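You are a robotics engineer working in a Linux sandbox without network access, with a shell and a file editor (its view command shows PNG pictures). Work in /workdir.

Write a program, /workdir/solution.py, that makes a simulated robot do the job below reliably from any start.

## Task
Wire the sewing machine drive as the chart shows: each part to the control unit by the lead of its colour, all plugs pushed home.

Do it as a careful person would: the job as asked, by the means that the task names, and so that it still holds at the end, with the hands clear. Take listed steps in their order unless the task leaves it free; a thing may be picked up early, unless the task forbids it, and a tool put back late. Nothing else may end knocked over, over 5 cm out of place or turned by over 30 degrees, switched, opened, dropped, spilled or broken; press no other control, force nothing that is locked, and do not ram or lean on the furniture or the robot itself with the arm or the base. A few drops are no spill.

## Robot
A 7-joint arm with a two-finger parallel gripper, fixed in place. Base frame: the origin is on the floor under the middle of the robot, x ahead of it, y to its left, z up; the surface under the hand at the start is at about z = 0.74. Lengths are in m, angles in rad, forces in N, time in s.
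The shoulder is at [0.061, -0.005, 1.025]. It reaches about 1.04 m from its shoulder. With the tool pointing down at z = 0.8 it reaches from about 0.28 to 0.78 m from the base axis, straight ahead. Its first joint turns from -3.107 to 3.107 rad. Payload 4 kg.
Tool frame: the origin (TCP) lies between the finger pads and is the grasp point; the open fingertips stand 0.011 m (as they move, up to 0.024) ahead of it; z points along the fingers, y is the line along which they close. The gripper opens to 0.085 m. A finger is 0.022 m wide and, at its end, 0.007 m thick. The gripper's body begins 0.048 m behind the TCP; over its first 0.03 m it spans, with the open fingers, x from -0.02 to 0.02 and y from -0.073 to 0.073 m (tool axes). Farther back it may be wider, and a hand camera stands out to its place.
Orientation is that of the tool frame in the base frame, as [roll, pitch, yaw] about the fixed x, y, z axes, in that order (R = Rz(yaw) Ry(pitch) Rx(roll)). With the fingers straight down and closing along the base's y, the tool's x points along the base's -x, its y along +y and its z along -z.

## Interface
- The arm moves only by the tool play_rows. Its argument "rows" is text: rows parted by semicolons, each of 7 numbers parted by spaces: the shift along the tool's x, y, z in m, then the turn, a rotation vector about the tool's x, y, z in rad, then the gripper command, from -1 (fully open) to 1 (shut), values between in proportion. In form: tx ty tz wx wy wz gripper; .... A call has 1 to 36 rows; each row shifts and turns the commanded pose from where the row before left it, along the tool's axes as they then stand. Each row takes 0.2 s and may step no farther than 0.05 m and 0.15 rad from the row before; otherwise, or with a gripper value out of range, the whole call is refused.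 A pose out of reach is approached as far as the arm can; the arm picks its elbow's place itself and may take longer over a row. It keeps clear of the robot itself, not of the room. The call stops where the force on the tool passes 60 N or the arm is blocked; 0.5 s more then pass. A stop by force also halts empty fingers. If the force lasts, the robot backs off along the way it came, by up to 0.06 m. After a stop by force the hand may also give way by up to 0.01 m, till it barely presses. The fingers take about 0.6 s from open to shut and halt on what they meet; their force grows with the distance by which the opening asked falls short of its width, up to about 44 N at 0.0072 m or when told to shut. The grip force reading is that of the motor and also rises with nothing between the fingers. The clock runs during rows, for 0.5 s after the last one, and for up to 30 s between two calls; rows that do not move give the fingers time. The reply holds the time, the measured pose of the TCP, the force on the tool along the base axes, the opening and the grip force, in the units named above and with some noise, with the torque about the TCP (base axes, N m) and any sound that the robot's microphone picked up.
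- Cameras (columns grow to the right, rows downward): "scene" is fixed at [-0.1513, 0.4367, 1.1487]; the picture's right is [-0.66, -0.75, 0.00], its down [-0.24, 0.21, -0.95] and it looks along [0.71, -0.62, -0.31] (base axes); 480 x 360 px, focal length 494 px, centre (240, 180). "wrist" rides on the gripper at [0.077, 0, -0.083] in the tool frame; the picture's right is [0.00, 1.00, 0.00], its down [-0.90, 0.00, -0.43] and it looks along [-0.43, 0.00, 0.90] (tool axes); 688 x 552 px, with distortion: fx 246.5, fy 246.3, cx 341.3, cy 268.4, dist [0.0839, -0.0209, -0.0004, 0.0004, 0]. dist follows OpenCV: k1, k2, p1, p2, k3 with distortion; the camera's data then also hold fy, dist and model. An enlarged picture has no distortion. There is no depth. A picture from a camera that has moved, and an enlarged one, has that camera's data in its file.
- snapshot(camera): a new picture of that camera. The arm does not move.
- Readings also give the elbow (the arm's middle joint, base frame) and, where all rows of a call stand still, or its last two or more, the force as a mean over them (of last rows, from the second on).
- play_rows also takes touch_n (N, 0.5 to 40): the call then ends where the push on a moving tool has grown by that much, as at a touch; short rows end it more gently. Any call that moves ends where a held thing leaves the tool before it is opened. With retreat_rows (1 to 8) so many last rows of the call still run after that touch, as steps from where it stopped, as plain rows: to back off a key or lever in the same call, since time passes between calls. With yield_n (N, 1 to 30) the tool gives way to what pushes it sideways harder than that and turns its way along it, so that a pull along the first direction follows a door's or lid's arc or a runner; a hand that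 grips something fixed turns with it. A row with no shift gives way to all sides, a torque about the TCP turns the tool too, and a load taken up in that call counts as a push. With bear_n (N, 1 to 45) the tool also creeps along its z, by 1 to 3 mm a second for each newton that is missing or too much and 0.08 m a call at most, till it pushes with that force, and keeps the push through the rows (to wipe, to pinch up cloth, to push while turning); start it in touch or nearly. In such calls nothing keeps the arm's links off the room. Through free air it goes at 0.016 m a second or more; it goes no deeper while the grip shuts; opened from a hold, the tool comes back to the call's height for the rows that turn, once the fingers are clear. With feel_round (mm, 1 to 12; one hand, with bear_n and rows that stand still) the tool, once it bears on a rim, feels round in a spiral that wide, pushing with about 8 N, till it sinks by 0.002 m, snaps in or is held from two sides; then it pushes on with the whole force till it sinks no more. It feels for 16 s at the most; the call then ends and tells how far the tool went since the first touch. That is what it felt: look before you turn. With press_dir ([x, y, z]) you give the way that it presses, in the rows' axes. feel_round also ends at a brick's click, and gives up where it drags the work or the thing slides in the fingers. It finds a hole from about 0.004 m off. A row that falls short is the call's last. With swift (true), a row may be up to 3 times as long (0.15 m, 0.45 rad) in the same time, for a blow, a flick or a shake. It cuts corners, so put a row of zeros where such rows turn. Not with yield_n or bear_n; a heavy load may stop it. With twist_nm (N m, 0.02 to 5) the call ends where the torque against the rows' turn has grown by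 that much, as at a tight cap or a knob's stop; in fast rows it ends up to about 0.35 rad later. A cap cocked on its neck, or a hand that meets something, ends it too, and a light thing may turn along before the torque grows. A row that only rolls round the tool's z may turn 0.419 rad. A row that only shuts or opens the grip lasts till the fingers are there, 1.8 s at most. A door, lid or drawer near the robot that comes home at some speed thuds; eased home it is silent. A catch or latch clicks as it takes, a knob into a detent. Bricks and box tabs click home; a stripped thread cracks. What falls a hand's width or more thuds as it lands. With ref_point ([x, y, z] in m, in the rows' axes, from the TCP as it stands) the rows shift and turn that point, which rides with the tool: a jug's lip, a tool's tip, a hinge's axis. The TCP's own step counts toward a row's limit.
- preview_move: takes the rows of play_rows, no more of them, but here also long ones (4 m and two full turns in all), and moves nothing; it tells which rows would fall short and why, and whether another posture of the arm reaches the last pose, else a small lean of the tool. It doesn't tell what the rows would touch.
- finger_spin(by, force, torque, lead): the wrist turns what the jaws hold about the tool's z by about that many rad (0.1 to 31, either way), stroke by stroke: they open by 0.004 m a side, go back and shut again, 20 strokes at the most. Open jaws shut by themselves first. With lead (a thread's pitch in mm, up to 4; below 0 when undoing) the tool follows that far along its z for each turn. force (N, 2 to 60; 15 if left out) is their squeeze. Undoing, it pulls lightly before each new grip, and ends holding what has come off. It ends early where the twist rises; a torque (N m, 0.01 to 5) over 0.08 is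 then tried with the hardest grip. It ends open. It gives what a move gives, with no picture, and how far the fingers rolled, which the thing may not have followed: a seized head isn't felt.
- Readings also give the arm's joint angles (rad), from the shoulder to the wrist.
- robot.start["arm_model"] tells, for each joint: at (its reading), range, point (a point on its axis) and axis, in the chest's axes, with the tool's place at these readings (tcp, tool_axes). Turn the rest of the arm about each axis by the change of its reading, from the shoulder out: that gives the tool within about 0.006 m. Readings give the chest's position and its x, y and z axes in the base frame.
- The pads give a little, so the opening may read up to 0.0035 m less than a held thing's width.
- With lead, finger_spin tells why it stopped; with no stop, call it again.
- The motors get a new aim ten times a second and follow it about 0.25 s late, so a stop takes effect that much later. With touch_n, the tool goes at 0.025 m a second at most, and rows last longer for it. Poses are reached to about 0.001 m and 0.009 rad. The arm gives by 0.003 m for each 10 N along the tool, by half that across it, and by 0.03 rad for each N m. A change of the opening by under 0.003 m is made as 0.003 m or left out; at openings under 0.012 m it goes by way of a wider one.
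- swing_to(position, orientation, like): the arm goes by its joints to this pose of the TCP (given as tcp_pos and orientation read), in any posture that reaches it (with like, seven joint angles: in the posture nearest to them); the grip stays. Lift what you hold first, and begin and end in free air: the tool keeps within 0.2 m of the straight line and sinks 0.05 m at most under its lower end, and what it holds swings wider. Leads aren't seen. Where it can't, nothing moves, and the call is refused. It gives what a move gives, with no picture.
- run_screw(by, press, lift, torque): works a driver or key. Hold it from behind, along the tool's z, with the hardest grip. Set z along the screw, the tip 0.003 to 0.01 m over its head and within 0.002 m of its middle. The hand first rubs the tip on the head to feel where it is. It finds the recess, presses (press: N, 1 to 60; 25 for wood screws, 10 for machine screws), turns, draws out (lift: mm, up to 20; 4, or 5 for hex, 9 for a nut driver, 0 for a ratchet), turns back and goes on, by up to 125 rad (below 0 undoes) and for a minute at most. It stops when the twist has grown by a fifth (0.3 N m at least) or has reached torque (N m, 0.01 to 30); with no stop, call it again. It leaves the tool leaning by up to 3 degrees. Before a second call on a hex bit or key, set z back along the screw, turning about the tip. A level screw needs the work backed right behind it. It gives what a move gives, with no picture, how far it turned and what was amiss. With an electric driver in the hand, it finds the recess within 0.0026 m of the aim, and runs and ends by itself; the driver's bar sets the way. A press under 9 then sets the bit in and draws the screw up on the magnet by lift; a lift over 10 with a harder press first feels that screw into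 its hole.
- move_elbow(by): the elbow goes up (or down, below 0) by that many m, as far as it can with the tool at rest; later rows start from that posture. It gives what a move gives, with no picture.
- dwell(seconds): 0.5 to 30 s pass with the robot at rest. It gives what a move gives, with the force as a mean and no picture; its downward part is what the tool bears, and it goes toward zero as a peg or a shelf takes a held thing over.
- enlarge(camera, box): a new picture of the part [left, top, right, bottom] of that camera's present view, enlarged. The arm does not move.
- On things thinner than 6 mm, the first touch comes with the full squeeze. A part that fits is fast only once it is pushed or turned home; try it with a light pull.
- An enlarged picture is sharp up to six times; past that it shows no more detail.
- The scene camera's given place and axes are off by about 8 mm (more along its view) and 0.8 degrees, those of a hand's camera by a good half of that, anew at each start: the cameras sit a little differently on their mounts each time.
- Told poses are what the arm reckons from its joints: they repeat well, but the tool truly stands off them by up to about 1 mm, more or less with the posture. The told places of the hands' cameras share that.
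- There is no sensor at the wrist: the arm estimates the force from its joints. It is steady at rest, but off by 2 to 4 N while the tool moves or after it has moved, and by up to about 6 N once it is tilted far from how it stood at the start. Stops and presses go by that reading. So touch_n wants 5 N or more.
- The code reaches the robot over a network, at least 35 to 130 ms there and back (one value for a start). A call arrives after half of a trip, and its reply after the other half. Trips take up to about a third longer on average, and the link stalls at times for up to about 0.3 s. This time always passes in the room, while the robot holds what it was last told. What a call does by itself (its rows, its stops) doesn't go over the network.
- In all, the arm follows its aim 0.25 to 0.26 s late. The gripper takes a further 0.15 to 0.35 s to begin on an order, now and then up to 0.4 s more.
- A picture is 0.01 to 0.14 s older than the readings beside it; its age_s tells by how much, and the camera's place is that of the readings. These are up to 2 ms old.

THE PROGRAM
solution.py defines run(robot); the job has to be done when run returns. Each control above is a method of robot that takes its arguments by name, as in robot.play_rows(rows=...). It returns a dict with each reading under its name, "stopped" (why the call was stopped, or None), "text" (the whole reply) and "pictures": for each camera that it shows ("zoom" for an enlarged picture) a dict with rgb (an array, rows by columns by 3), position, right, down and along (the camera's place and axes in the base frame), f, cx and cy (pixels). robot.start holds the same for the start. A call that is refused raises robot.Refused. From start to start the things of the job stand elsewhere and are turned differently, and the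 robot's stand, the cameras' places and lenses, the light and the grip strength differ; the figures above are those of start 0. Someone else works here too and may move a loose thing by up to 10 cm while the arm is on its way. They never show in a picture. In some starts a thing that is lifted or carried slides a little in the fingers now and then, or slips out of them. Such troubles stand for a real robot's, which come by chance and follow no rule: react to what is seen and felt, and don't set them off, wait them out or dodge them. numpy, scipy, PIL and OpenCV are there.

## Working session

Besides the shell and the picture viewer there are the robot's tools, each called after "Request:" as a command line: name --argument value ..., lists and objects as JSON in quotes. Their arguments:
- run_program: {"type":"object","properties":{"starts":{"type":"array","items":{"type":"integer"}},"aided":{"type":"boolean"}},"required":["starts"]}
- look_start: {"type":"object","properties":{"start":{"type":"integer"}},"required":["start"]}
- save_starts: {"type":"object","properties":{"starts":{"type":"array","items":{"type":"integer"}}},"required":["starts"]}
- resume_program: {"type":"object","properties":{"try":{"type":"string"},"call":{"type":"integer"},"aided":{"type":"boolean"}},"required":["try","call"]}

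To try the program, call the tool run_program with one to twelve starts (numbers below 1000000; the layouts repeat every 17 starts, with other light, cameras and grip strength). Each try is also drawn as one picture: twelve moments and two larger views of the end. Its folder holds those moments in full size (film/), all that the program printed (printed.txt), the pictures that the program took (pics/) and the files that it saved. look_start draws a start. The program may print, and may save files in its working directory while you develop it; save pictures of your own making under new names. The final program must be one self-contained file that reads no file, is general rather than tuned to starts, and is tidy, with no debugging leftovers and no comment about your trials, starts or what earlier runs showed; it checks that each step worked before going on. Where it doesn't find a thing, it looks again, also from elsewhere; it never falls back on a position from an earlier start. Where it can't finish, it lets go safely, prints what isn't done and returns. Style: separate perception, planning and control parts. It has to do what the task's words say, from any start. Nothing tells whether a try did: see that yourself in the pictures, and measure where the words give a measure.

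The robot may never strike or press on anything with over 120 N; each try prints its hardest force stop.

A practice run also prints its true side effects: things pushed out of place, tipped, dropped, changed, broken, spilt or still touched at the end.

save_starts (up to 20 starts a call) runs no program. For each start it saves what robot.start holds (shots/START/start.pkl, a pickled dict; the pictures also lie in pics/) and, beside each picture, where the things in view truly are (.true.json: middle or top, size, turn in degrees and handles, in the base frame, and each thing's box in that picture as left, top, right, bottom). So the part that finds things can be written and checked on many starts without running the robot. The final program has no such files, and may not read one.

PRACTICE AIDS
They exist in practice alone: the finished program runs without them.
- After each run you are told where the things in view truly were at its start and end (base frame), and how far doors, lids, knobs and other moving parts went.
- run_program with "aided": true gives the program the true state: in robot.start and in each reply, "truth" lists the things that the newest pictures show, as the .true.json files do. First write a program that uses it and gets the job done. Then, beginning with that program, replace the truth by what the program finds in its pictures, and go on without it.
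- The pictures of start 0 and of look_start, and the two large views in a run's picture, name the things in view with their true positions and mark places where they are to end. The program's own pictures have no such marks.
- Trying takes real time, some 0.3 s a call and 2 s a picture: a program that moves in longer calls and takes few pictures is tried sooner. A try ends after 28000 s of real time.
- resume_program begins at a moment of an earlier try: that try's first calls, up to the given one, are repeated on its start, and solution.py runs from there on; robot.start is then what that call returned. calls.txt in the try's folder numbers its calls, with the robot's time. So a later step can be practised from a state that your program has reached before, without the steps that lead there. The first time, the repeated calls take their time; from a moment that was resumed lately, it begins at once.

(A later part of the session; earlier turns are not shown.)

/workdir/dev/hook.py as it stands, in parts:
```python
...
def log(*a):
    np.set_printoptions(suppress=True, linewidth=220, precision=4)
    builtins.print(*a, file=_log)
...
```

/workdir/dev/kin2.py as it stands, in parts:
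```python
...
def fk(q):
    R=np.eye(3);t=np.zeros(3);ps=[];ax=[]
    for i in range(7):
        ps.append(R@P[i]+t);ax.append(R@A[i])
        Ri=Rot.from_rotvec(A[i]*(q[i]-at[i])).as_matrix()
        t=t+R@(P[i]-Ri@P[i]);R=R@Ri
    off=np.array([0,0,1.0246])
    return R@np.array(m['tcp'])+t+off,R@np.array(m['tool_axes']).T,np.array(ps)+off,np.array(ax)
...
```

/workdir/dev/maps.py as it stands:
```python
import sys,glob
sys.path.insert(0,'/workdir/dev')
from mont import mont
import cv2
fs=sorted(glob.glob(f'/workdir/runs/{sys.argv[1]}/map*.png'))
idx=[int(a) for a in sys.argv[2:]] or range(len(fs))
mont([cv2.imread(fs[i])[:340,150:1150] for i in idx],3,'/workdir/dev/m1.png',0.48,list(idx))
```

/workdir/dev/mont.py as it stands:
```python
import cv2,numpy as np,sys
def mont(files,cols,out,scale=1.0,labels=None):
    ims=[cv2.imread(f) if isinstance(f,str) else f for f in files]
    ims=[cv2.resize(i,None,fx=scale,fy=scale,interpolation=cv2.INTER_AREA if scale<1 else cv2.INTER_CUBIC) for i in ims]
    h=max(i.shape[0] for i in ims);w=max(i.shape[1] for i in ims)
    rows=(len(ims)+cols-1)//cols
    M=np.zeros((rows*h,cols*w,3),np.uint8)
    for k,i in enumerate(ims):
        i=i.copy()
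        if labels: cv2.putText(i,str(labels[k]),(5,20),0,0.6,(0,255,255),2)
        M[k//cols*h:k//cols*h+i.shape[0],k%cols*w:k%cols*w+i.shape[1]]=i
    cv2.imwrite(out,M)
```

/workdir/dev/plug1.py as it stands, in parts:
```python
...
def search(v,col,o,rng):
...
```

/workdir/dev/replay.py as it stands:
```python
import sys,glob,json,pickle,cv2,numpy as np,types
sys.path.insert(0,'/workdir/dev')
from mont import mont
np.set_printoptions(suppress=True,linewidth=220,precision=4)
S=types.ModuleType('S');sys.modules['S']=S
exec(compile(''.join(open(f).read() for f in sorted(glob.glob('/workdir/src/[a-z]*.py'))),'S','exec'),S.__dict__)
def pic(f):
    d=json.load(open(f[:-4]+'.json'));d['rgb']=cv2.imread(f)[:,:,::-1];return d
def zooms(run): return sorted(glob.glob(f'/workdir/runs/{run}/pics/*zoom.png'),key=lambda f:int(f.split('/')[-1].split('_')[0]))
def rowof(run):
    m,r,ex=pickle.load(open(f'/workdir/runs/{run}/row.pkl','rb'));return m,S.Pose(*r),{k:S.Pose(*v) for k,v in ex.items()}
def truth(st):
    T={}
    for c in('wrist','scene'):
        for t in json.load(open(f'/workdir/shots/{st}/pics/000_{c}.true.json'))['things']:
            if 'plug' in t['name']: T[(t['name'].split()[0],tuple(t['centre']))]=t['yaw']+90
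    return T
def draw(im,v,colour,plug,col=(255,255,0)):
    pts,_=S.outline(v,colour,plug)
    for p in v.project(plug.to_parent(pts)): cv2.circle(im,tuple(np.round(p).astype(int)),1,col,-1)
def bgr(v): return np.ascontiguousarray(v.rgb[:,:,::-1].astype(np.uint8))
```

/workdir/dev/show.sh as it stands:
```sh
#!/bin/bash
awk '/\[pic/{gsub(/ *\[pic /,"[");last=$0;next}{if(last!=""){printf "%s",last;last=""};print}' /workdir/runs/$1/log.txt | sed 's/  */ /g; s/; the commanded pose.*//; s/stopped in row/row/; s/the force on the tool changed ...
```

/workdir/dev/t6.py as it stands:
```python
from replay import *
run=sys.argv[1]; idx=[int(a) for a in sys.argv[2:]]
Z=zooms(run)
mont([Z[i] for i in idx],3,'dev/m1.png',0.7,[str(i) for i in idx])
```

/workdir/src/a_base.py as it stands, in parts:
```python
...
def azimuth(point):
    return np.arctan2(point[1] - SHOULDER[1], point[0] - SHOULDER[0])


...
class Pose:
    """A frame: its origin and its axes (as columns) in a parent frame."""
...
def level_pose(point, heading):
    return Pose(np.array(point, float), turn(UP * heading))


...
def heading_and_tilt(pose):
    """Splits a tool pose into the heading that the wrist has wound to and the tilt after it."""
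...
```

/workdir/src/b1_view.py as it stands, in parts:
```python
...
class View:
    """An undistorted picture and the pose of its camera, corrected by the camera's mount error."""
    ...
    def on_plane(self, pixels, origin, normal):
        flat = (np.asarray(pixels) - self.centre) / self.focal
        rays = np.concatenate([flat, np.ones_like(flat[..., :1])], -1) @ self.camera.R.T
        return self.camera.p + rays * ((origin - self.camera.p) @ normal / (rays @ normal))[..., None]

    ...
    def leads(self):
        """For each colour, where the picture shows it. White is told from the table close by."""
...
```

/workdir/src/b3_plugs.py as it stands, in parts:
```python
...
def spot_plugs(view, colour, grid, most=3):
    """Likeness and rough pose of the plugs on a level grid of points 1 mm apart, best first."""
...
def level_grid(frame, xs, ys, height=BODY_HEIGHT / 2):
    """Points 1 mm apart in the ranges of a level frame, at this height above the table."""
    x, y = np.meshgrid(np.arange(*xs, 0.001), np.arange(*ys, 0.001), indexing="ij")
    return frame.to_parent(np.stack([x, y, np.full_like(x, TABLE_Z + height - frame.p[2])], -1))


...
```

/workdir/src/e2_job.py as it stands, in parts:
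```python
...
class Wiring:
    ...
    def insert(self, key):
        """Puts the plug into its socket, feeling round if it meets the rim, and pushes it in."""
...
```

```bash
cd /workdir; cat > dev/brief.py <<'EOF'
import sys,re
# one line for each step; plain successes are cut short
for run in sys.argv[1:]:
    print('==',run); steps=[]; cur=None; pic=0; mp=-1
    for l in open(f'/workdir/runs/{run}/log.txt'):
        l=re.sub(r' +',' ',l.strip())
        m=re.match(r'\[pic (\d+)',l)
        if m: pic=int(m.group(1)); continue
        m=re.match(r'map (\d+)',l)
        if m: mp=int(m.group(1)); continue
        if l.startswith('STEP'):
            k=re.findall(r"'(\w+)'",l); cur=['m%d p%d %s-%s'%(mp,pic+1,k[0],k[1][0])]; steps.append(cur); continue
        if cur is None or l.startswith(('survey','order')): continue
        if l.startswith('measure'):
            s=max(map(float,re.search(r'\[(.*?)\]',l).group(1).split()))
            if s<0.5: cur.append('meas%.2f'%s)
        elif l.startswith('grasp'):
            m=re.match(r'grasp cost (\d+) direct (\w)',l); cur.append(('g' if m.group(2)=='T' else 'IND')+m.group(1))
        elif l.startswith('held'):
            m=re.match(r'held ([\d.]+).*slide (\S+) side \S+ pitch (\S+)',l)
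            if float(m.group(1))<0.35 or abs(float(m.group(2)))>2.7 or abs(float(m.group(3)))>6: cur.append('[p%d]held%s,%s,%s'%(pic,*m.groups()))
        elif l.startswith('push '): cur.append('F%s'%max([int(x.split(':')[1]) for x in l.split()[1:]] or [0]))
        elif l.startswith('pushed'): cur[-1]+='s'*('SNAP' in l)
        elif l.startswith('behind'): cur.append('B%.1f%s'%(float(l.split()[1])*1000,'s'*('SNAP' in l)))
        elif l.startswith('touch'): pass
        elif l.startswith('feel'): cur.append('feel')
        elif l.startswith('gap'):
            m=re.match(r'gap 0 ([\d.]+) \[ ?(\S+)',l); cur.append('%.1f'%-float(m.group(2))+('?' if float(m.group(1))<0.45 else ''))
        elif l.startswith('RESULT'): cur.append('|')
        elif l.startswith('stop:'):
            if 'as much as was asked' not in l: cur.append('STOP(%s)'%re.sub(r'stopped in row \d+: |;.*','',l[6:])[:44])
        elif l.startswith('SETBACK'): cur.append('[p%d]!%s'%(pic,re.sub(r'stopped in row \d+: |;.*','',l[8:])[:40]))
        elif l.startswith('put down'): cur.append('put')
        elif l.startswith('low carry'): cur.append('low')
        else: cur.append(l[:60])
    for s in steps: print(' '.join(s))
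EOF
python dev/brief.py 023_start4 023_start1 023_start2 023_start3 023_start7 023_start10
```

```text
== 023_start4
m0 p25 green-u IND216 slide -0.03 put
m1 p30 green-u g34 F44s 0.7 F50 B8.1 0.6 |
m2 p38 green-p IND130 put STOP(out of reach [1.473, 1.255, 0.981, 2.532, -3)
m3 p43 green-p IND175 put
m4 p48 green-p IND126 put
m5 p53 green-p IND126 put
m6 p58 green-p IND104 put
m7 p64 green-p IND148 slide 0.04 put
m8 p69 green-p IND126 put
m9 p74 green-p g0 F33s 0.1 |
m10 p81 white-u IND145 slide 0.04 put
m11 p86 white-u IND126 put
m12 p91 white-p IND62 put
m13 p97 blue-p g0 F37s 0.2 |
m14 p104 blue-u g0 F42s 0.2 |
m15 p111 red-p g0 F41s 0.2 |
m16 p118 red-u g4 feel F41s 0.7 F41 B8.1 0.9 F43 B8.1 0.5 |
m17 p127 white-p IND23 put
m18 p133 white-u IND219 [p134]!something is in the fingers' way
m19 p138 yellow-p g19 low feel F36 6.6 F27 B6.7s 0.2 |
m20 p146 yellow-u g9 F38s 0.6 |
m21 p153 white-u meas0.34 IND112 put
m22 p159 white-p STOP(out of reach [1.206, 1.508, 1.765, 1.717, -1) g1 slide -0.03 low F38s 0.4 |
m23 p166 white-u g19 low F37s 0.3 |
== 023_start1
m0 p25 yellow-p g0 feel F29s 0.4 |
m1 p32 yellow-u [p32]!the plug is no longer where it was
m2 p36 yellow-u g44 F34s 0.8 F47 B7.9 0.3 |
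m3 p44 green-u g154 STOP(it sank and bears again, or is held from two) feel F39s 0.0 |
m4 p51 green-p IND2 put
m5 p55 green-p g0 slide 0.04 STOP(the force on the tool passed its limit at 68) [p56]!the force on the tool passed its limit a put
m6 p60 green-p g0 slide 0.04 feel F47s 0.8 F49 B7.9 0.7 |
m7 p68 red-p g19 low F25s 0.0 |
m8 p75 red-u g0 low feel F30s 0.4 |
m9 p82 white-u g19 low F36s 0.6 |
m10 p89 white-p IND29 put
m11 p95 white-p IND9 [p95]!the fingers closed to 0.0 mm
m12 p99 white-p [p99]!the plug is no longer where it was
m13 p103 white-p IND6 put
m14 p107 white-p g20 low [p109]held0.32,-0.4,0 F28s 0.4 |
m15 p114 blue-p IND139 put
m16 p119 blue-p IND33 put
m17 p125 blue-u g0 low F34s -0.0 |
m18 p132 blue-p g0 F48s 0.5 | 0.4 | -0.0 | 1.3 F50 B7.9 0.6 | 0.3 | 0.5 | 1.1 F46 B7.9 0.2 | -0.0 | 0.1 | 0.5 | 0.4 |
== 023_start2
m0 p25 green-u g4 F48s 0.4 |
m1 p32 green-p g0 F46s 0.1 |
m2 p39 red-p g30 F28s 0.0 |
m3 p46 red-u g121 feel F33s 0.4 |
m4 p53 white-u [p55]!no way to grip the cable
m5 p59 white-u [p61]!no way to grip the cable
m6 p65 white-p g19 low feel F28s 0.1 |
m7 p72 white-u g59 slide 0.04 feel STOP(the force on the tool passed its limit at 60)s 0.7 |
m8 p79 blue-u g0 low F46s 0.4 |
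m9 p86 blue-p IND7 put
m10 p92 blue-p g0 low F42s 0.3 |
m11 p99 yellow-p g0 low F31s 0.6 |
m12 p106 yellow-u g10 low F39s 0.5 | 0.8 F48 B8.4 1.4 F47 B8.4 1.3? F34 B8.4 1.3 | 0.3 | 0.4 | 0.3 | 0.7 F49 B7.6 1.1 F33 B8.0 1.1 | 0.4 | 0.3 | 0.3 | 0.2 | 0.1 |
== 023_start3
m0 p25 green-u g1 F36s 0.5 |
m1 p32 green-p g1 F49s 0.5 |
m2 p39 blue-p g0 F40s 0.6 |
m3 p46 blue-u g0 F31s 0.3 |
m4 p53 red-p IND148 put
m5 p58 red-u g67 [p60]held0.13,0.2,0 [p60]!the plug isn't in the fingers as it shou put
m6 p64 red-u STOP(out of reach [-0.332, 1.58, -1.799, 1.618, -) STOP(out of reach [-0.33, 1.578, -1.799, 1.618, -) g5 [p65]!something is in the fingers' way STOP(out of reach [-0.264, 1.419, -2.026, 1.477, ) [p65]!out of reach STOP(out of reach [-0.26, 1.382, -2.037, 1.456, -) STOP(out of reach [-0.262, 1.346, -2.023, 1.436, )
m7 p69 red-u STOP(out of reach [-0.33, 1.602, -1.817, 1.62, -1) STOP(out of reach [-0.33, 1.6, -1.815, 1.62, -1.5) g5 [p70]!something is in the fingers' way STOP(out of reach [-0.264, 1.426, -2.033, 1.478, ) [p70]!out of reach STOP(out of reach [-0.262, 1.361, -2.023, 1.445, ) STOP(out of reach [-0.26, 1.339, -2.03, 1.429, -1)
m8 p74 white-u IND149 put
m9 p79 red-p g16 STOP(the arm was blocked (hand on something outsi) [p80]!the arm was blocked (hand on something o put
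m10 p84 yellow-u g1 slide 0.04 low feel F31s 0.4 |
m11 p91 yellow-p g0 low F28s 0.8 F38 B8.0 0.8 |
m12 p99 white-u g0 low feel F30s 0.1 |
m13 p106 white-p g0 low STOP(out of reach [-0.33, 1.415, -1.319, 0.583, -) feel [p108]!the plug didn't find its socket put
m14 p112 white-p g0 STOP(out of reach [-0.248, 1.447, -1.351, 0.436, ) feel F28s 0.8 F32 B8.0 0.9 |
m15 p120 red-u IND161 slide 0.04 put
m16 p125 red-u g5 slide 0.04 low STOP(it sank and bears again, or is held from two) feel F34s 0.6 |
m17 p132 red-p g149 [p133]!something is in the fingers' way
m18 p137 red-p g88 low [p138]!the force on the tool changed by as much put
m19 p142 red-p g0 F26s 0.2 | 0.8 F32 B8.4 1.3 F29 B8.4 1.4 STOP(the arm was blocked) B8.4 1.3 | 0.2 | 0.7 F25 B6.4 1.0 F24 B8.0 0.3 | 0.2 | 1.2 F52 B8.0 0.4 | 0.5 | 0.2 | 0.4 | 0.4 | 0.4 |
== 023_start7
m0 p27 green-u g101 STOP(the force on the tool passed its limit at 60)s 0.3 |
m1 p34 green-p IND110 put
m2 p39 green-p g22 F43s 0.7 |
m3 p46 red-p IND40 [p48]!the fingers closed to 0.0 mm
m4 p52 blue-p g0 F48s 0.4 |
m5 p59 blue-u g0 F43s 0.6 |
m6 p66 red-p IND41 [p68]!the fingers closed to 0.0 mm
m7 p72 red-u g9 F34s 0.5 |
m8 p79 red-p IND5 put
m9 p85 red-p g0 F29s 0.4 |
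m10 p92 white-u g19 low feel F30s 1.4 F47 B7.9 0.4 |
m11 p100 white-p g9 slide -0.03 low F33s 0.3 |
m12 p107 yellow-p g0 low F31s 0.7 F49 B7.9 0.9 F51 B8.4 0.9 |
m13 p116 yellow-u g0 slide -0.03 F44s 0.8 F49 B7.9 0.7 | 0.4 | 0.4 | 0.7 F47 B7.9 0.9 F50 B8.4 0.9 | 0.5 | 0.3 | 0.7 | 0.2 | 0.4 | 0.5 | 0.7 |
== 023_start10
m0 p25 blue-u g0 F44s 0.3 |
m1 p32 blue-p g0 F45s 0.4 |
m2 p39 yellow-p g0 F31s 0.6 |
m3 p46 yellow-u IND38 put
m4 p52 yellow-u g38 slide -0.03 F36s 0.7 |
m5 p59 green-u g144 slide -0.03 F37 4.6 F49 B7.5s 0.2 |
m6 p67 green-p IND163 slide -0.03 put
m7 p72 green-p g3 F45s 0.5 |
m8 p79 red-p g14 slide 0.04 low F27s -0.0 |
m9 p86 red-u g14 slide 0.04 F30s 0.1 |
m10 p93 white-u g0 slide 0.04 low [p95]held0.25,2.4,-1 [p95]!the plug isn't in the fingers as it shou put
m11 p99 white-u g14 [p100]!the fingers closed to 17.9 mm
m12 p104 white-u g14 [p105]!the fingers closed to 17.9 mm
m13 p109 white-u g9 [p110]!the fingers closed to 17.9 mm
m14 p114 white-u g9 [p115]!the fingers closed to 17.9 mm
m15 p119 white-u g7 [p120]!the fingers closed to 17.9 mm
m16 p124 white-u g6 [p125]!the fingers closed to 17.9 mm
m17 p129 white-u g5 [p130]!the fingers closed to 17.9 mm
m18 p134 white-u g5 [p135]!the fingers closed to 17.5 mm
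m19 p139 white-u g4 [p140]!the fingers closed to 17.5 mm
m20 p144 white-u g4 [p145]!the fingers closed to 17.5 mm
m21 p149 white-u g2 [p150]!the fingers closed to 17.5 mm
m22 p154 white-u g0 [p155]!the fingers closed to 17.5 mm
m23 p159 white-u g0 [p160]!the fingers closed to 17.5 mm
```

```bash
cd /workdir && dev/show.sh 023_start4 | grep -E "STEP|measure|grasp|put down" | sed -n '6,36p' | cut -c1-120; python dev/maps.py 023_start4 2 3 4 5 6 7 8 9 10 11 12 13 17 18 21; cp dev/m1.png dev/m2.png; python dev/t6.py 023_start4 38 43 48 53 58 69
```

```text
[31] measure green [0.95 0.67 0.95 0.61] [0.5481 0.2275 0.7451] [ -0.3 0.9 137.1]
 grasp cost 34 direct True open 22 [-9. 0. -0.] down [ 1. 0. -1.] [-0.1 -0.5 -0.1]
STEP ('green', 'part')
[39] measure green [0.68 0.95 0.42 0.59] [0.4757 0.1559 0.7489] [ 55. -0.7 -114.4]
 grasp cost 130 direct False open 23 [-13. -0. -0.] down [1. 0. 2.] [ 0.9 -0.1 -0.7]
 put down at [-188. -124. 6.] -113
STEP ('green', 'part')
[44] measure green [0.77 0.67 0.77 0.67] [0.5145 0.1436 0.7442] [ -0.1 0.4 -70.3]
 grasp cost 175 direct False open 22 [-17. 0. 0.] down [ 2. -1. 0.] [ 0. -0.2 -0.1]
 put down at [-219. -76. 6.] -92
STEP ('green', 'part')
[49] measure green [0.82 0.79 0.82 0.79] [0.4416 0.1539 0.7444] [ -0.3 1.8 -111.9]
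 grasp cost 126 direct False open 26 [0. 0. 0.] down [-3. 0. 1.] [ 0.1 0.1 -0.4]
 put down at [-198. -94. 6.] -111
STEP ('green', 'part')
[54] measure green [0.8 0.75 0.8 0.74] [0.4856 0.167 0.7451] [ 0.5 5.4 -75.4]
 grasp cost 126 direct False open 26 [0. 0. 0.] down [0. 0. 1.] [-0.5 -0.3 -0.3]
 put down at [-194. -139. 6.] -92
STEP ('green', 'part')
[59] measure green [0.69 0.61 0.67 0.32] [0.5226 0.1303 0.7445] [ 0.4 0.9 -63.8]
[60] grasp cost 104 direct False open 13 [0. 0. 0.] down [1. 1. 6.] [0.7 0.1 2.4]
 put down at [-159. 4. 6.] -107
STEP ('green', 'part')
[65] measure green [0.62 0.36 0.63 0.36] [0.4378 0.1774 0.7486] [-13. 6.9 -76.6]
 grasp cost 148 direct False open 26 [15. 0. -2.] down [-1. 0. 0.] [ 0.6 -0. -0.2]
 put down at [-203. -89. 6.] -92
STEP ('green', 'part')
[70] measure green [0.52 0.48 0.46 0.4 ] [0.4803 0.1757 0.7511] [ 15.1 1.1 -50.4]
 grasp cost 126 direct False open 26 [0. 0. 0.] down [-2. 0. 0.] [ 0.1 0.5 -0.4]
 put down at [-194. -140. 6.] -92
STEP ('green', 'part')
```

View /workdir/dev/m2.png

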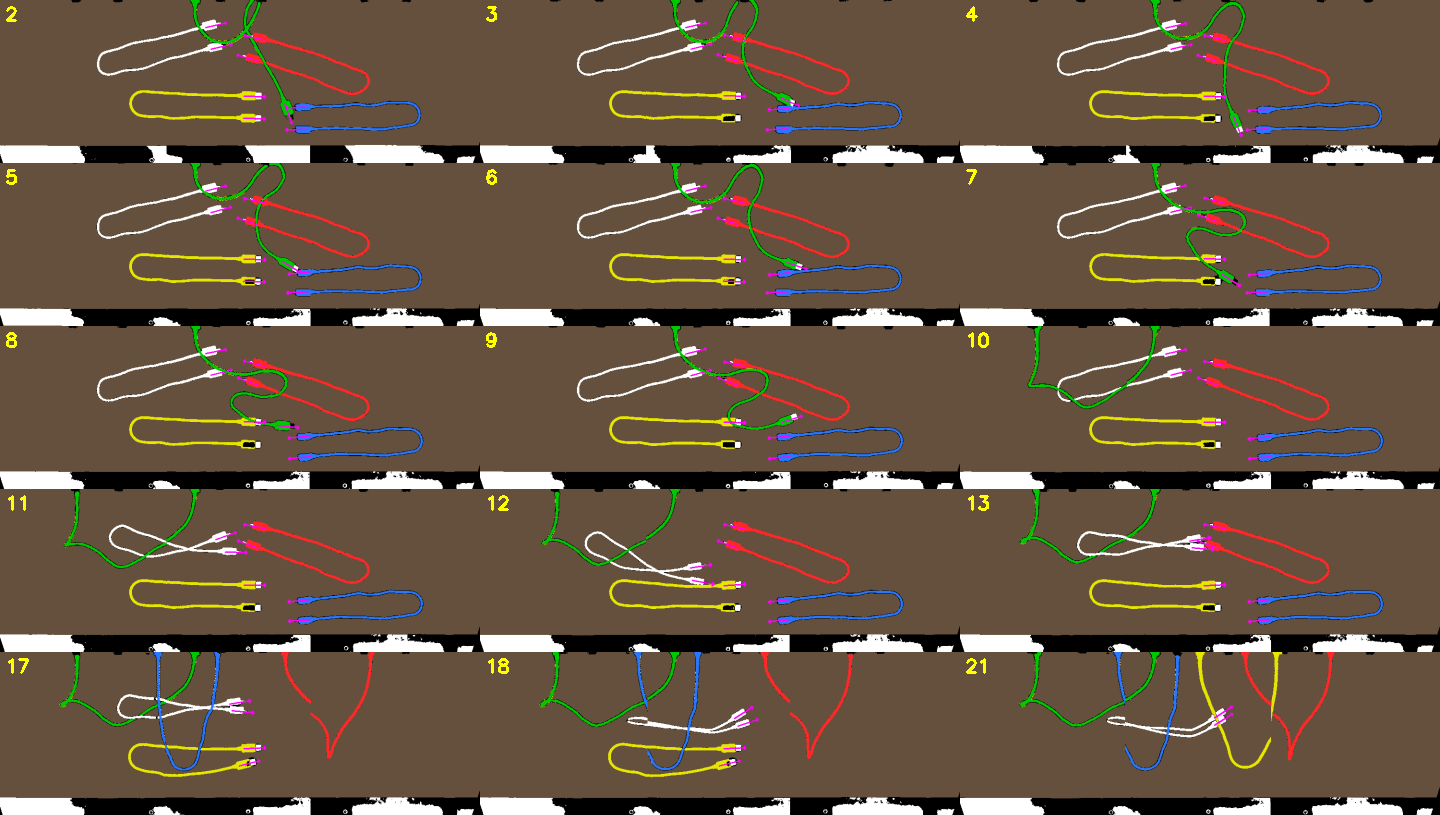

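```bash
cd /workdir && cat > dev/jplot.py <<'EOF'
import sys,numpy as np,cv2
rows=[]
cols=[(0,0,255),(0,160,0),(255,0,0),(0,200,200),(200,0,200),(200,200,0),(0,0,0)]
for run in sys.argv[1:]:
    J=np.loadtxt(f'/workdir/runs/{run}/joints.txt');im=np.full((200,1400,3),255,np.uint8)
    for y in (-3.05,0,3.05): cv2.line(im,(0,int(100-y*30)),(1400,int(100-y*30)),(200,200,200),1)
    for i in range(0,200,10): cv2.putText(im,str(i),(i*7,198),0,0.35,(0,0,0))
    for k in range(7): cv2.polylines(im,[np.c_[J[:,0]*7,100-J[:,k+1]*30].astype(np.int32)],False,cols[k],2 if k in(2,4) else 1)
    cv2.putText(im,run,(1280,20),0,0.5,(0,0,0));rows.append(im)
cv2.imwrite('/workdir/dev/m1.png',np.vstack(rows))
EOF
python dev/jplot.py 023_start4 023_start3 023_start1 023_start7; sed -n '36,50p;73,77p' runs/023_start4/joints.txt; echo; sed -n '52,68p;106,115p' runs/023_start3/joints.txt
```

```text
35 0.731 0.75 -0.963 1.218 -2.546 -1.454 -0.834
36 0.063 0.695 -1.033 1.365 -2.548 -1.407 -0.297
37 -0.161 0.962 -0.951 0.754 -2.403 -1.662 0.354
38 -0.093 0.499 -0.438 1.944 -2.848 -0.763 -2.522
39 0.307 0.752 -0.326 1.531 -2.738 -1.147 -2.773
40 0.382 0.89 0.808 0.785 -0.599 1.637 -2.199
41 1.119 0.583 0.878 1.41 -0.449 1.354 -2.585
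42 1.738 0.757 1.124 1.257 -0.668 1.513 -3.061
43 0.881 0.607 0.639 1.803 -0.456 0.883 -0.82
44 0.435 0.789 0.525 1.511 -0.599 1.19 -0.49
45 0.417 0.92 0.949 0.789 -0.709 1.672 -2.152
46 1.206 0.648 1.077 1.417 -0.572 1.408 -2.487
47 1.744 0.763 1.129 1.26 -0.674 1.511 -3.063
48 1.004 1.314 1.801 1.806 -1.26 1.724 -3.06
49 0.904 1.023 1.34 1.796 -1.08 1.522 -0.042
72 1.323 0.918 1.59 1.424 -0.925 1.67 -2.213
73 1.817 1.021 1.646 1.262 -1.059 1.794 -2.831
74 0.845 1.223 1.566 1.449 -1.223 1.607 -3.009
75 1.286 1.283 1.71 1.925 -1.304 1.342 -2.944
76 1.885 1.679 2.046 1.578 -1.798 1.803 -2.758

51 -0.11 0.576 -0.829 1.438 -2.714 -1.314 0.033
52 -0.218 0.991 -0.73 0.559 -2.543 -1.703 0.639
53 -0.113 1.035 -0.995 1.213 -2.295 -1.311 1.604
54 -0.155 1.276 -1.045 0.651 -2.402 -1.614 2.005
55 -0.216 0.99 -0.71 0.564 -2.557 -1.696 0.644
56 -0.096 0.569 -0.805 1.435 -2.728 -1.314 0.051
57 0.51 0.522 -0.833 1.517 -2.751 -1.278 -0.613
58 -0.14 0.951 -0.518 1.061 -2.7 -1.223 -1.293
59 0.154 0.812 -0.374 1.422 -2.503 -0.986 -1.717
60 -0.312 0.906 -0.866 1.679 -2.292 -0.691 -0.112
61 -0.251 1.031 -0.922 0.553 -2.381 -1.738 0.599
62 -0.204 0.66 -1.054 1.435 -2.569 -1.377 -0.082
63 0.426 0.59 -1.014 1.517 -2.634 -1.321 -0.71
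64 0.056 0.529 -0.222 1.841 -2.983 -0.784 -2.822
65 -0.143 1.309 -1.452 1.208 -1.946 -1.801 2.796
66 -0.25 1.031 -0.953 0.559 -2.347 -1.744 0.581
67 -0.223 0.668 -1.091 1.445 -2.546 -1.382 -0.096
105 0.377 0.653 -1.154 1.515 -2.539 -1.374 -0.791
106 0.068 0.649 -0.97 1.983 -2.44 -0.883 -1.107
107 -0.021 1.281 -1.618 1.934 -2.121 -1.548 1.705
108 -0.394 1.368 -1.239 0.651 -2.098 -1.323 0.583
109 -0.284 1.087 -1.206 0.557 -2.133 -1.799 0.534
110 -0.284 0.808 -1.346 1.438 -2.358 -1.499 -0.253
111 0.349 0.716 -1.26 1.511 -2.457 -1.421 -0.862
112 -0.225 1.314 -1.382 0.71 -1.876 -1.644 1.883
113 -0.476 1.33 -1.374 0.874 -1.974 -1.335 0.356
114 -0.407 1.396 -1.339 0.66 -1.997 -1.347 0.567
```

View /workdir/dev/m1.png

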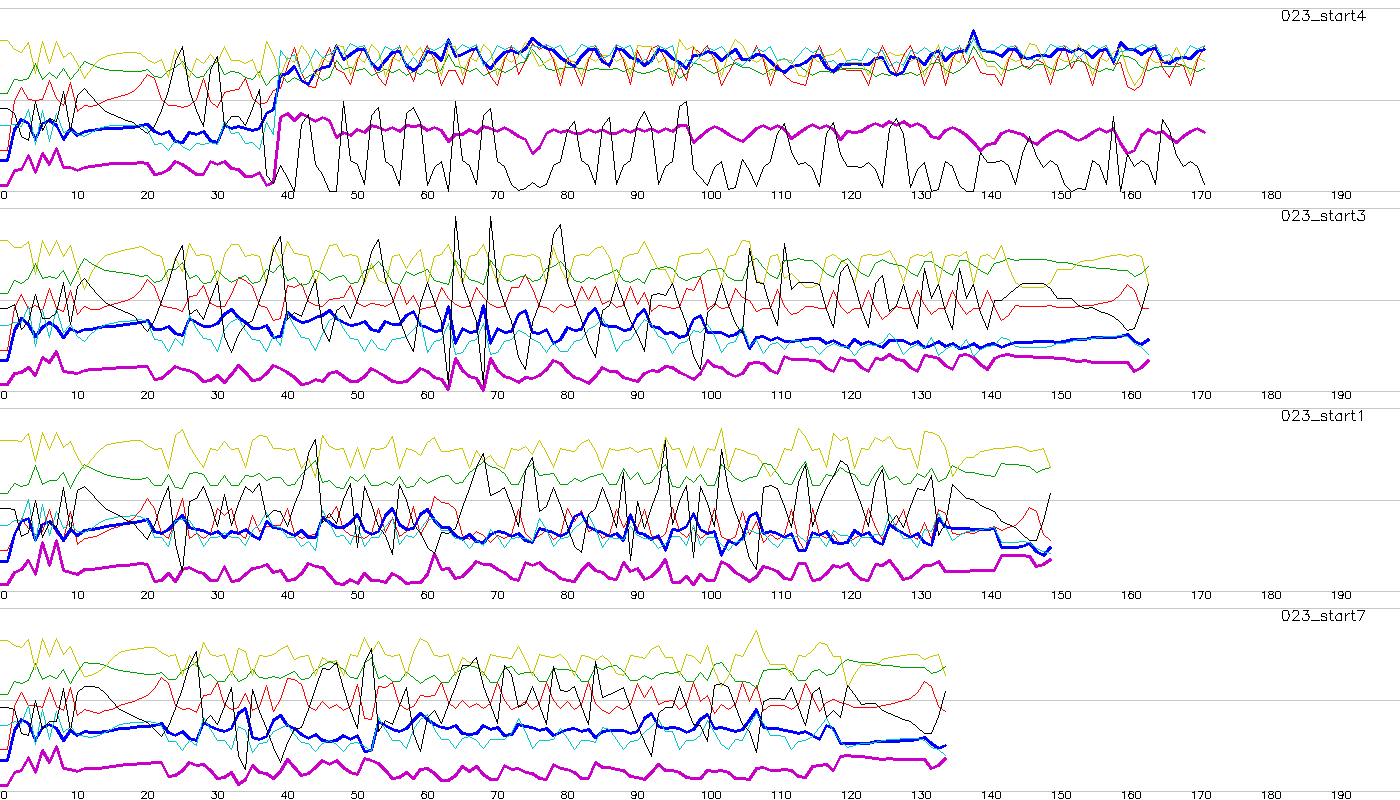

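```bash
cd /workdir && cat > dev/t15.py <<'EOF'
import sys;sys.path.insert(0,'dev')
from kin2 import *
from replay import S
import glob
D=[]
for f in glob.glob('runs/02[03]*/joints.txt'):
    for r in np.loadtxt(f)[23:]:
        q=r[1:]
        if q[5]<0:
            p,R,_,_=fk(q);h,t=S.heading_and_tilt(S.Pose(p,R));D.append([np.degrees(h-S.azimuth(p)),q[6],q[2],q[4]])
D=np.array(D)
for lo in range(-160,210,20):
    d=D[(D[:,0]>=lo)&(D[:,0]<lo+20)]
    if len(d): print(lo,len(d),'q7',d[:,1].min().round(2),d[:,1].max().round(2),'q3',d[:,2].min().round(2),d[:,2].max().round(2),'q5',d[:,3].min().round(2))
EOF
python dev/t15.py; grep -B3 -A9 "INSPECT\|behind" runs/023_start2/log.txt | grep -E "behind|push|gap|pic" | sed 's/  */ /g' | head -24 | cut -c1-200; grep -E "touch|feel|pushed" runs/023_start[12]/log.txt | sed 's/.*txt://; s/  */ /g' | grep -v stop | tr '\n' ' ' | sed 's/touch/\ntouch/g'
```

```text
-160 4 q7 -2.89 -2.69 q3 -0.41 -0.2 q5 -3.04
-140 5 q7 -2.77 -2.52 q3 -0.5 -0.31 q5 -2.85
-120 8 q7 -2.38 -2.08 q3 -0.63 -0.29 q5 -2.82
-100 26 q7 -2.46 -1.77 q3 -1.06 -0.22 q5 -2.81
-80 30 q7 -2.37 -1.37 q3 -1.22 -0.3 q5 -2.88
-60 22 q7 -1.81 -1.09 q3 -1.03 -0.17 q5 -2.75
-40 152 q7 -1.79 -0.69 q3 -1.71 -0.46 q5 -2.84
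-20 63 q7 -1.2 -0.5 q3 -1.54 -0.43 q5 -2.81
0 233 q7 -0.93 0.11 q3 -1.84 -0.42 q5 -2.91
20 145 q7 -0.48 0.49 q3 -1.6 -0.7 q5 -2.79
40 135 q7 -0.01 0.68 q3 -1.58 -0.56 q5 -2.77
60 14 q7 0.18 0.84 q3 -1.48 -1.06 q5 -2.32
80 15 q7 0.32 1.16 q3 -1.6 -1.12 q5 -2.38
100 37 q7 0.6 1.56 q3 -1.68 -1.1 q5 -2.28
120 35 q7 0.88 2.02 q3 -1.84 -1.0 q5 -2.4
140 12 q7 1.21 2.13 q3 -1.77 -1.18 q5 -2.36
160 3 q7 1.96 2.53 q3 -1.49 -1.29 q5 -2.25
180 3 q7 1.69 2.19 q3 -1.85 -1.46 q5 -2.04
200 3 q7 2.42 2.8 q3 -1.55 -1.45 q5 -2.06
 [pic 110]
 gap 0 0.52 [-0.8 0.6 0.3]
 push 0.1:6 0.1:12 0.1:20 0.1:26 0.6:31 0.8:37 1.1:43 1.1:48
 behind 0.0084 [ 1.5 0.3 -2.3] [-1. 0. 0.] 
 [pic 111]
 gap 0 0.55 [-1.4 -0. 0.3]
 push 0.1:8 0.1:14 0.1:21 0.1:27 0.7:31 1.8:34 2.3:38 2.3:43 2.4:47
 behind 0.0084 [ 2.3 -0.7 -2.5] [-3. 2. 0.] 
 [pic 112]
 gap 0 0.36 [-1.3 -0.4 0.1]
 push -0.0:5 -0.0:14 0.1:20 0.4:27 0.3:32 1.3:33 1.5:34
 behind 0.0084 [ 1.6 0. -1.6] [-1. -0. 0.] 
 [pic 113]
 gap 0 0.48 [-1.3 -0.2 0.2]
 [pic 114]
 gap 0 0.61 [-0.3 -0. -0. ]
 [pic 115]
 gap 0 0.62 [-0.4 -0. 0.4]
 [pic 117]
 gap 0 0.89 [-0.7 -0.2 0.5]
 push 0.1:7 0.0:14 0.1:21 0.2:28 0.8:32 1.7:37 1.9:43 1.9:45 1.8:49
 behind 0.0076 [ 1.4 -0. -2.6] [-2. -1. 2.] 
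 [pic 118]
 gap 0 0.89 [-1.1 -0.1 0.4]
 
touch [-10.9 0.3 0.4] [-0. -1. 1.]   feel [-4.4 -0.1 0.2] [-9. 1. -1.]   pushed [ 0.7 -0.1 -0.1] [-13. 4. 4.] SNAP  
touch [-6.2 -0.5 0.5] [-6. 2. 5.]   pushed [ 1.9 -0.4 -1.1] [0. 2. 2.] SNAP  
touch [-10.7 -0.8 0.2] [ 1. 1. -3.]   feel [-5.8 0.9 1.9] [-7. 0. 1.]   pushed [5.4 0.9 0.2] [-4. 1. 3.] SNAP  
touch [-10.2 -0.3 0.6] [-0. 2. 1.]   feel [-4.1 0.2 -0.2] [-10. 2. 1.]   pushed [ 4. 0. -2.3] [-13. -1. 11.] SNAP  
touch [-6.6 -0.1 0.7] [-6. 0. 3.]   pushed [ 0.4 0. -0. ] [-7. 1. 1.] SNAP  
touch [-9.5 -0.1 0.4] [ 0. -1. 1.]   feel [-4.9 1. 1.1] [-8. -2. 1.]   pushed [0.4 0.8 0.3] [-8. -1. -2.] SNAP  
touch [-6.4 0.6 0.2] [-9. 3. 3.]   pushed [ 5.3 0.1 -1.6] [-4. -0. 2.] SNAP  
touch [-6.1 0.6 0.4] [-6. 4. 1.]   pushed [ 0.8 -0. -0.1] [-9. 5. 3.] SNAP  
touch [-5.2 -0.2 0.2] [-5. 0. 3.]   pushed [ 5.7 0.3 -1.4] [-4. 1. 3.] SNAP  
touch [-9.8 -0.5 0.7] [-0. 0. -0.]   pushed [ 4.1 -0.1 -1.1] [-2. 1. -0.] SNAP  
touch [-7.2 -0.4 0.7] [ 3. -1. -1.]   pushed [ 3.8 -0.1 -1.2] [ 1. -2. 2.] SNAP  
touch [-9. 0. -0.2] [-3. -1. -2.]   pushed [ 3.1 -0. -1.5] [-3. 1. 2.] SNAP  
touch [-6.3 -0.4 0.2] [-7. -0. 2.]   pushed [ 0.5 -0.6 0.1] [-8. 0. 1.] SNAP  
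touch [-7.4 0.1 0.4] [-0. 0. -1.]   feel [-5.4 -1.6 0.8] [-8. -0. 0.]   pushed [-0.3 -1.9 0.2] [-14. 1. 12.] SNAP  
touch [-7.6 0.4 0.1] [-1. -1. 1.]   feel [-3.7 2.3 0.1] [-8. -2. 2.]   pushed [0.7 1.9 0. ] [-7. -4. -4.] SNAP  
touch [-8.8 -0.5 0.8] [-1. -0. 0.]   feel [-6.6 -1.4 0.9] [-8. 1. 0.]   pushed [ 2.8 -1.3 -0.8] [-3. 2. 3.] SNAP  
touch [-6.2 -0.7 -0.4] [ 3. 0. -2.]   pushed [ 4.4 -0.5 -1.7] [ 0. -1. -1.] SNAP  
touch [-9.5 -0.3 0.4] [-1. -0. 0.]   pushed [ 5.5 -0.3 -1.3] [-1. 1. 2.] SNAP  
touch [-5.6 -0. -0.2] [-1. -0. 1.]   pushed [ 0.4 -0.3 -0.8] [-3. 0. 3.] SNAP  
touch [-6.2 -0.3 0.5] [-0. 1. 4.]   pushed [ 5. -0.4 -1.7] [0. 1. 3.] SNAP 
```

```bash
cd /workdir && cat > dev/pp.py <<'EOF'
from replay import *
# pp.py RUN:idx,idx RUN:idx ... -> dev/m1.png
fs=[];names=[]
for a in sys.argv[1:]:
    run,ii=a.split(':');Z=zooms(run)
    for i in ii.split(','):
        fs.append(Z[int(i)]);names.append(run.split('start')[1]+':'+i)
mont(fs,4,'dev/m1.png',0.55,names)
EOF
python dev/pp.py 023_start10:95,99,100,159 023_start1:95,32,99,56 023_start7:46,48,68 023_start2:53
```

```text
(no output)
```

View /workdir/dev/m1.png

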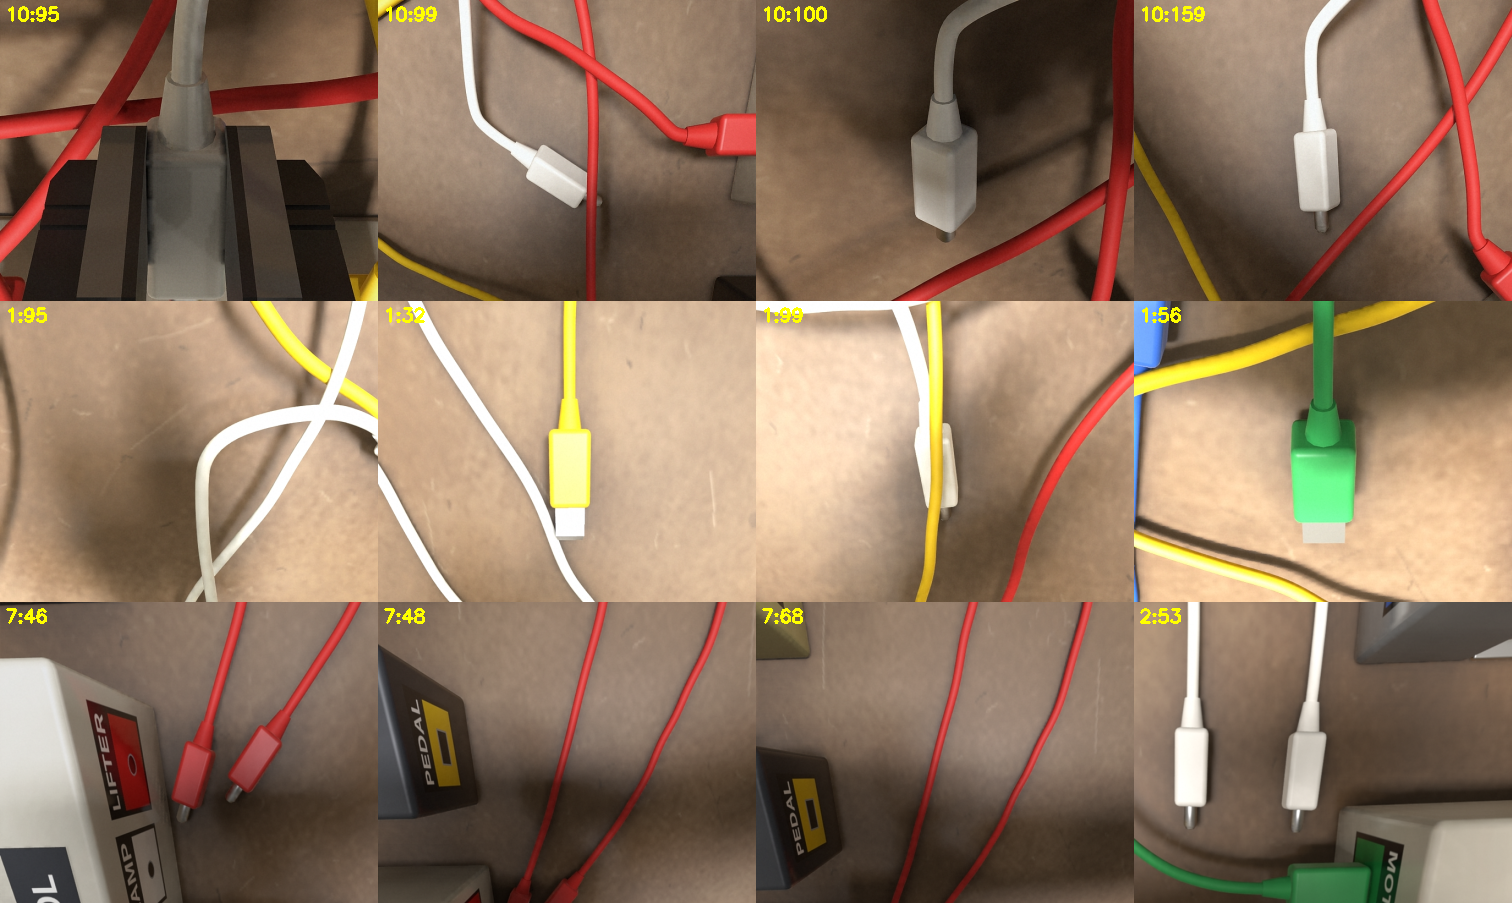

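```bash
cd /workdir && grep -A12 "pic 55\]" runs/023_start1/log.txt | cut -c1-260; awk '$4=="enlarge"{n++} n==57{print}' runs/023_start1/calls.txt | tr '\n' ' '; python dev/maps.py 023_start1 3 4 5 6 7 10 11 12 13; cp dev/m1.png dev/m2.png; cat > dev/t16.py <<'EOF'
from replay import *
S.log=print
run='023_start1';Z=zooms(run);m,row,so=rowof(run)
v=S.View(pic(Z[32]),m)
c=v.on_plane(np.array([345.,300.]),S.UP*0.7465,S.UP)
g=S.level_grid(S.level_pose(c,0),(-.035,.035),(-.035,.035))
print([(round(l,2),p.p,np.degrees(p.heading)) for l,p in S.spot_plugs(v,'yellow',g)])
print(v.rgb[300,345],v.rgb[300,100])
cv2.imwrite('dev/m1.png',np.hstack([bgr(v)[100:450,200:500]]+[np.dstack([v.leads[k][100:450,200:500]*255]*3).astype(np.uint8) for k in('yellow','white')]))
EOF
python dev/t16.py; grep -B3 "pic 32\]" runs/023_start1/log.txt; grep survey runs/023_start1/log.txt | sed -n 2,3p
```

```text
      [pic 55]
      [pic 56]
   measure green [0.95 0.62 0.95 0.05] [ 0.3967 -0.2262  0.7469] [  0.1   8.1 -88.5]
   grasp cost 0 direct True open 26 [0. 0. 0.] down [ 1. -0.  1.] [-0.2  0.3  0.8]
   slide 0.04
     stop: stopped in row 9: the force on the tool passed its limit at 68 N (the readings are from after the stop); the commanded pose is now the measured one 
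   SETBACK stopped in row 9: the force on the tool passed its limit at 68 N (the readings are from after the stop); the commanded pose is now the measured one
   put down at [-162. -186.    6.] -86
     stop: stopped in row 3: the force on the tool changed by as much as was asked; the commanded pose now lies on the row's line, as far along as the tool got 
      [pic 57]
      [pic 58]
      [pic 59]
survey t=400 g[(-162,-187,-94)] b[(-218,-49,79)] w[(-48,24,-64),(-90,4,-64)] r[(-65,-114,93),(-111,-119,93)]
240 367.7 s enlarge 241 368.2 s preview_move 242 370.4 s play_rows 243 371.4 s play_rows 244 372.3 s play_rows 245 373.9 s play_rows 246 375.1 s play_rows 247 377.4 s play_rows 248 380.8 s play_rows 249 383.4 s play_rows 250 384.6 s play_rows 251 385.8 s play_rows 252 387.0 s play_rows 253 388.1 s play_rows 254 389.3 s play_rows 255 393.3 s play_rows []
[255. 255. 179.] [209. 174. 142.]
   map 1
   order yellow green red white blue {'blue': {'yellow'}, 'red': {'green', 'yellow'}}
STEP ('yellow', 'unit')
      [pic 32]
survey t=150 g[(-68,-267,93),(-125,-260,89)] b[(-290,-33,89),(-218,-51,79)] y[(-161,149,76)] w[(-48,24,-64),(-90,4,-64)] r[(-65,-114,93),(-111,-119,93)]
survey t=168 g[(-68,-267,92),(-124,-260,89)] b[(-290,-32,89),(-218,-51,79)] y[(-162,146,77)] w[(-49,24,-64),(-90,4,-63)] r[(-65,-114,93),(-111,-119,93)]
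```

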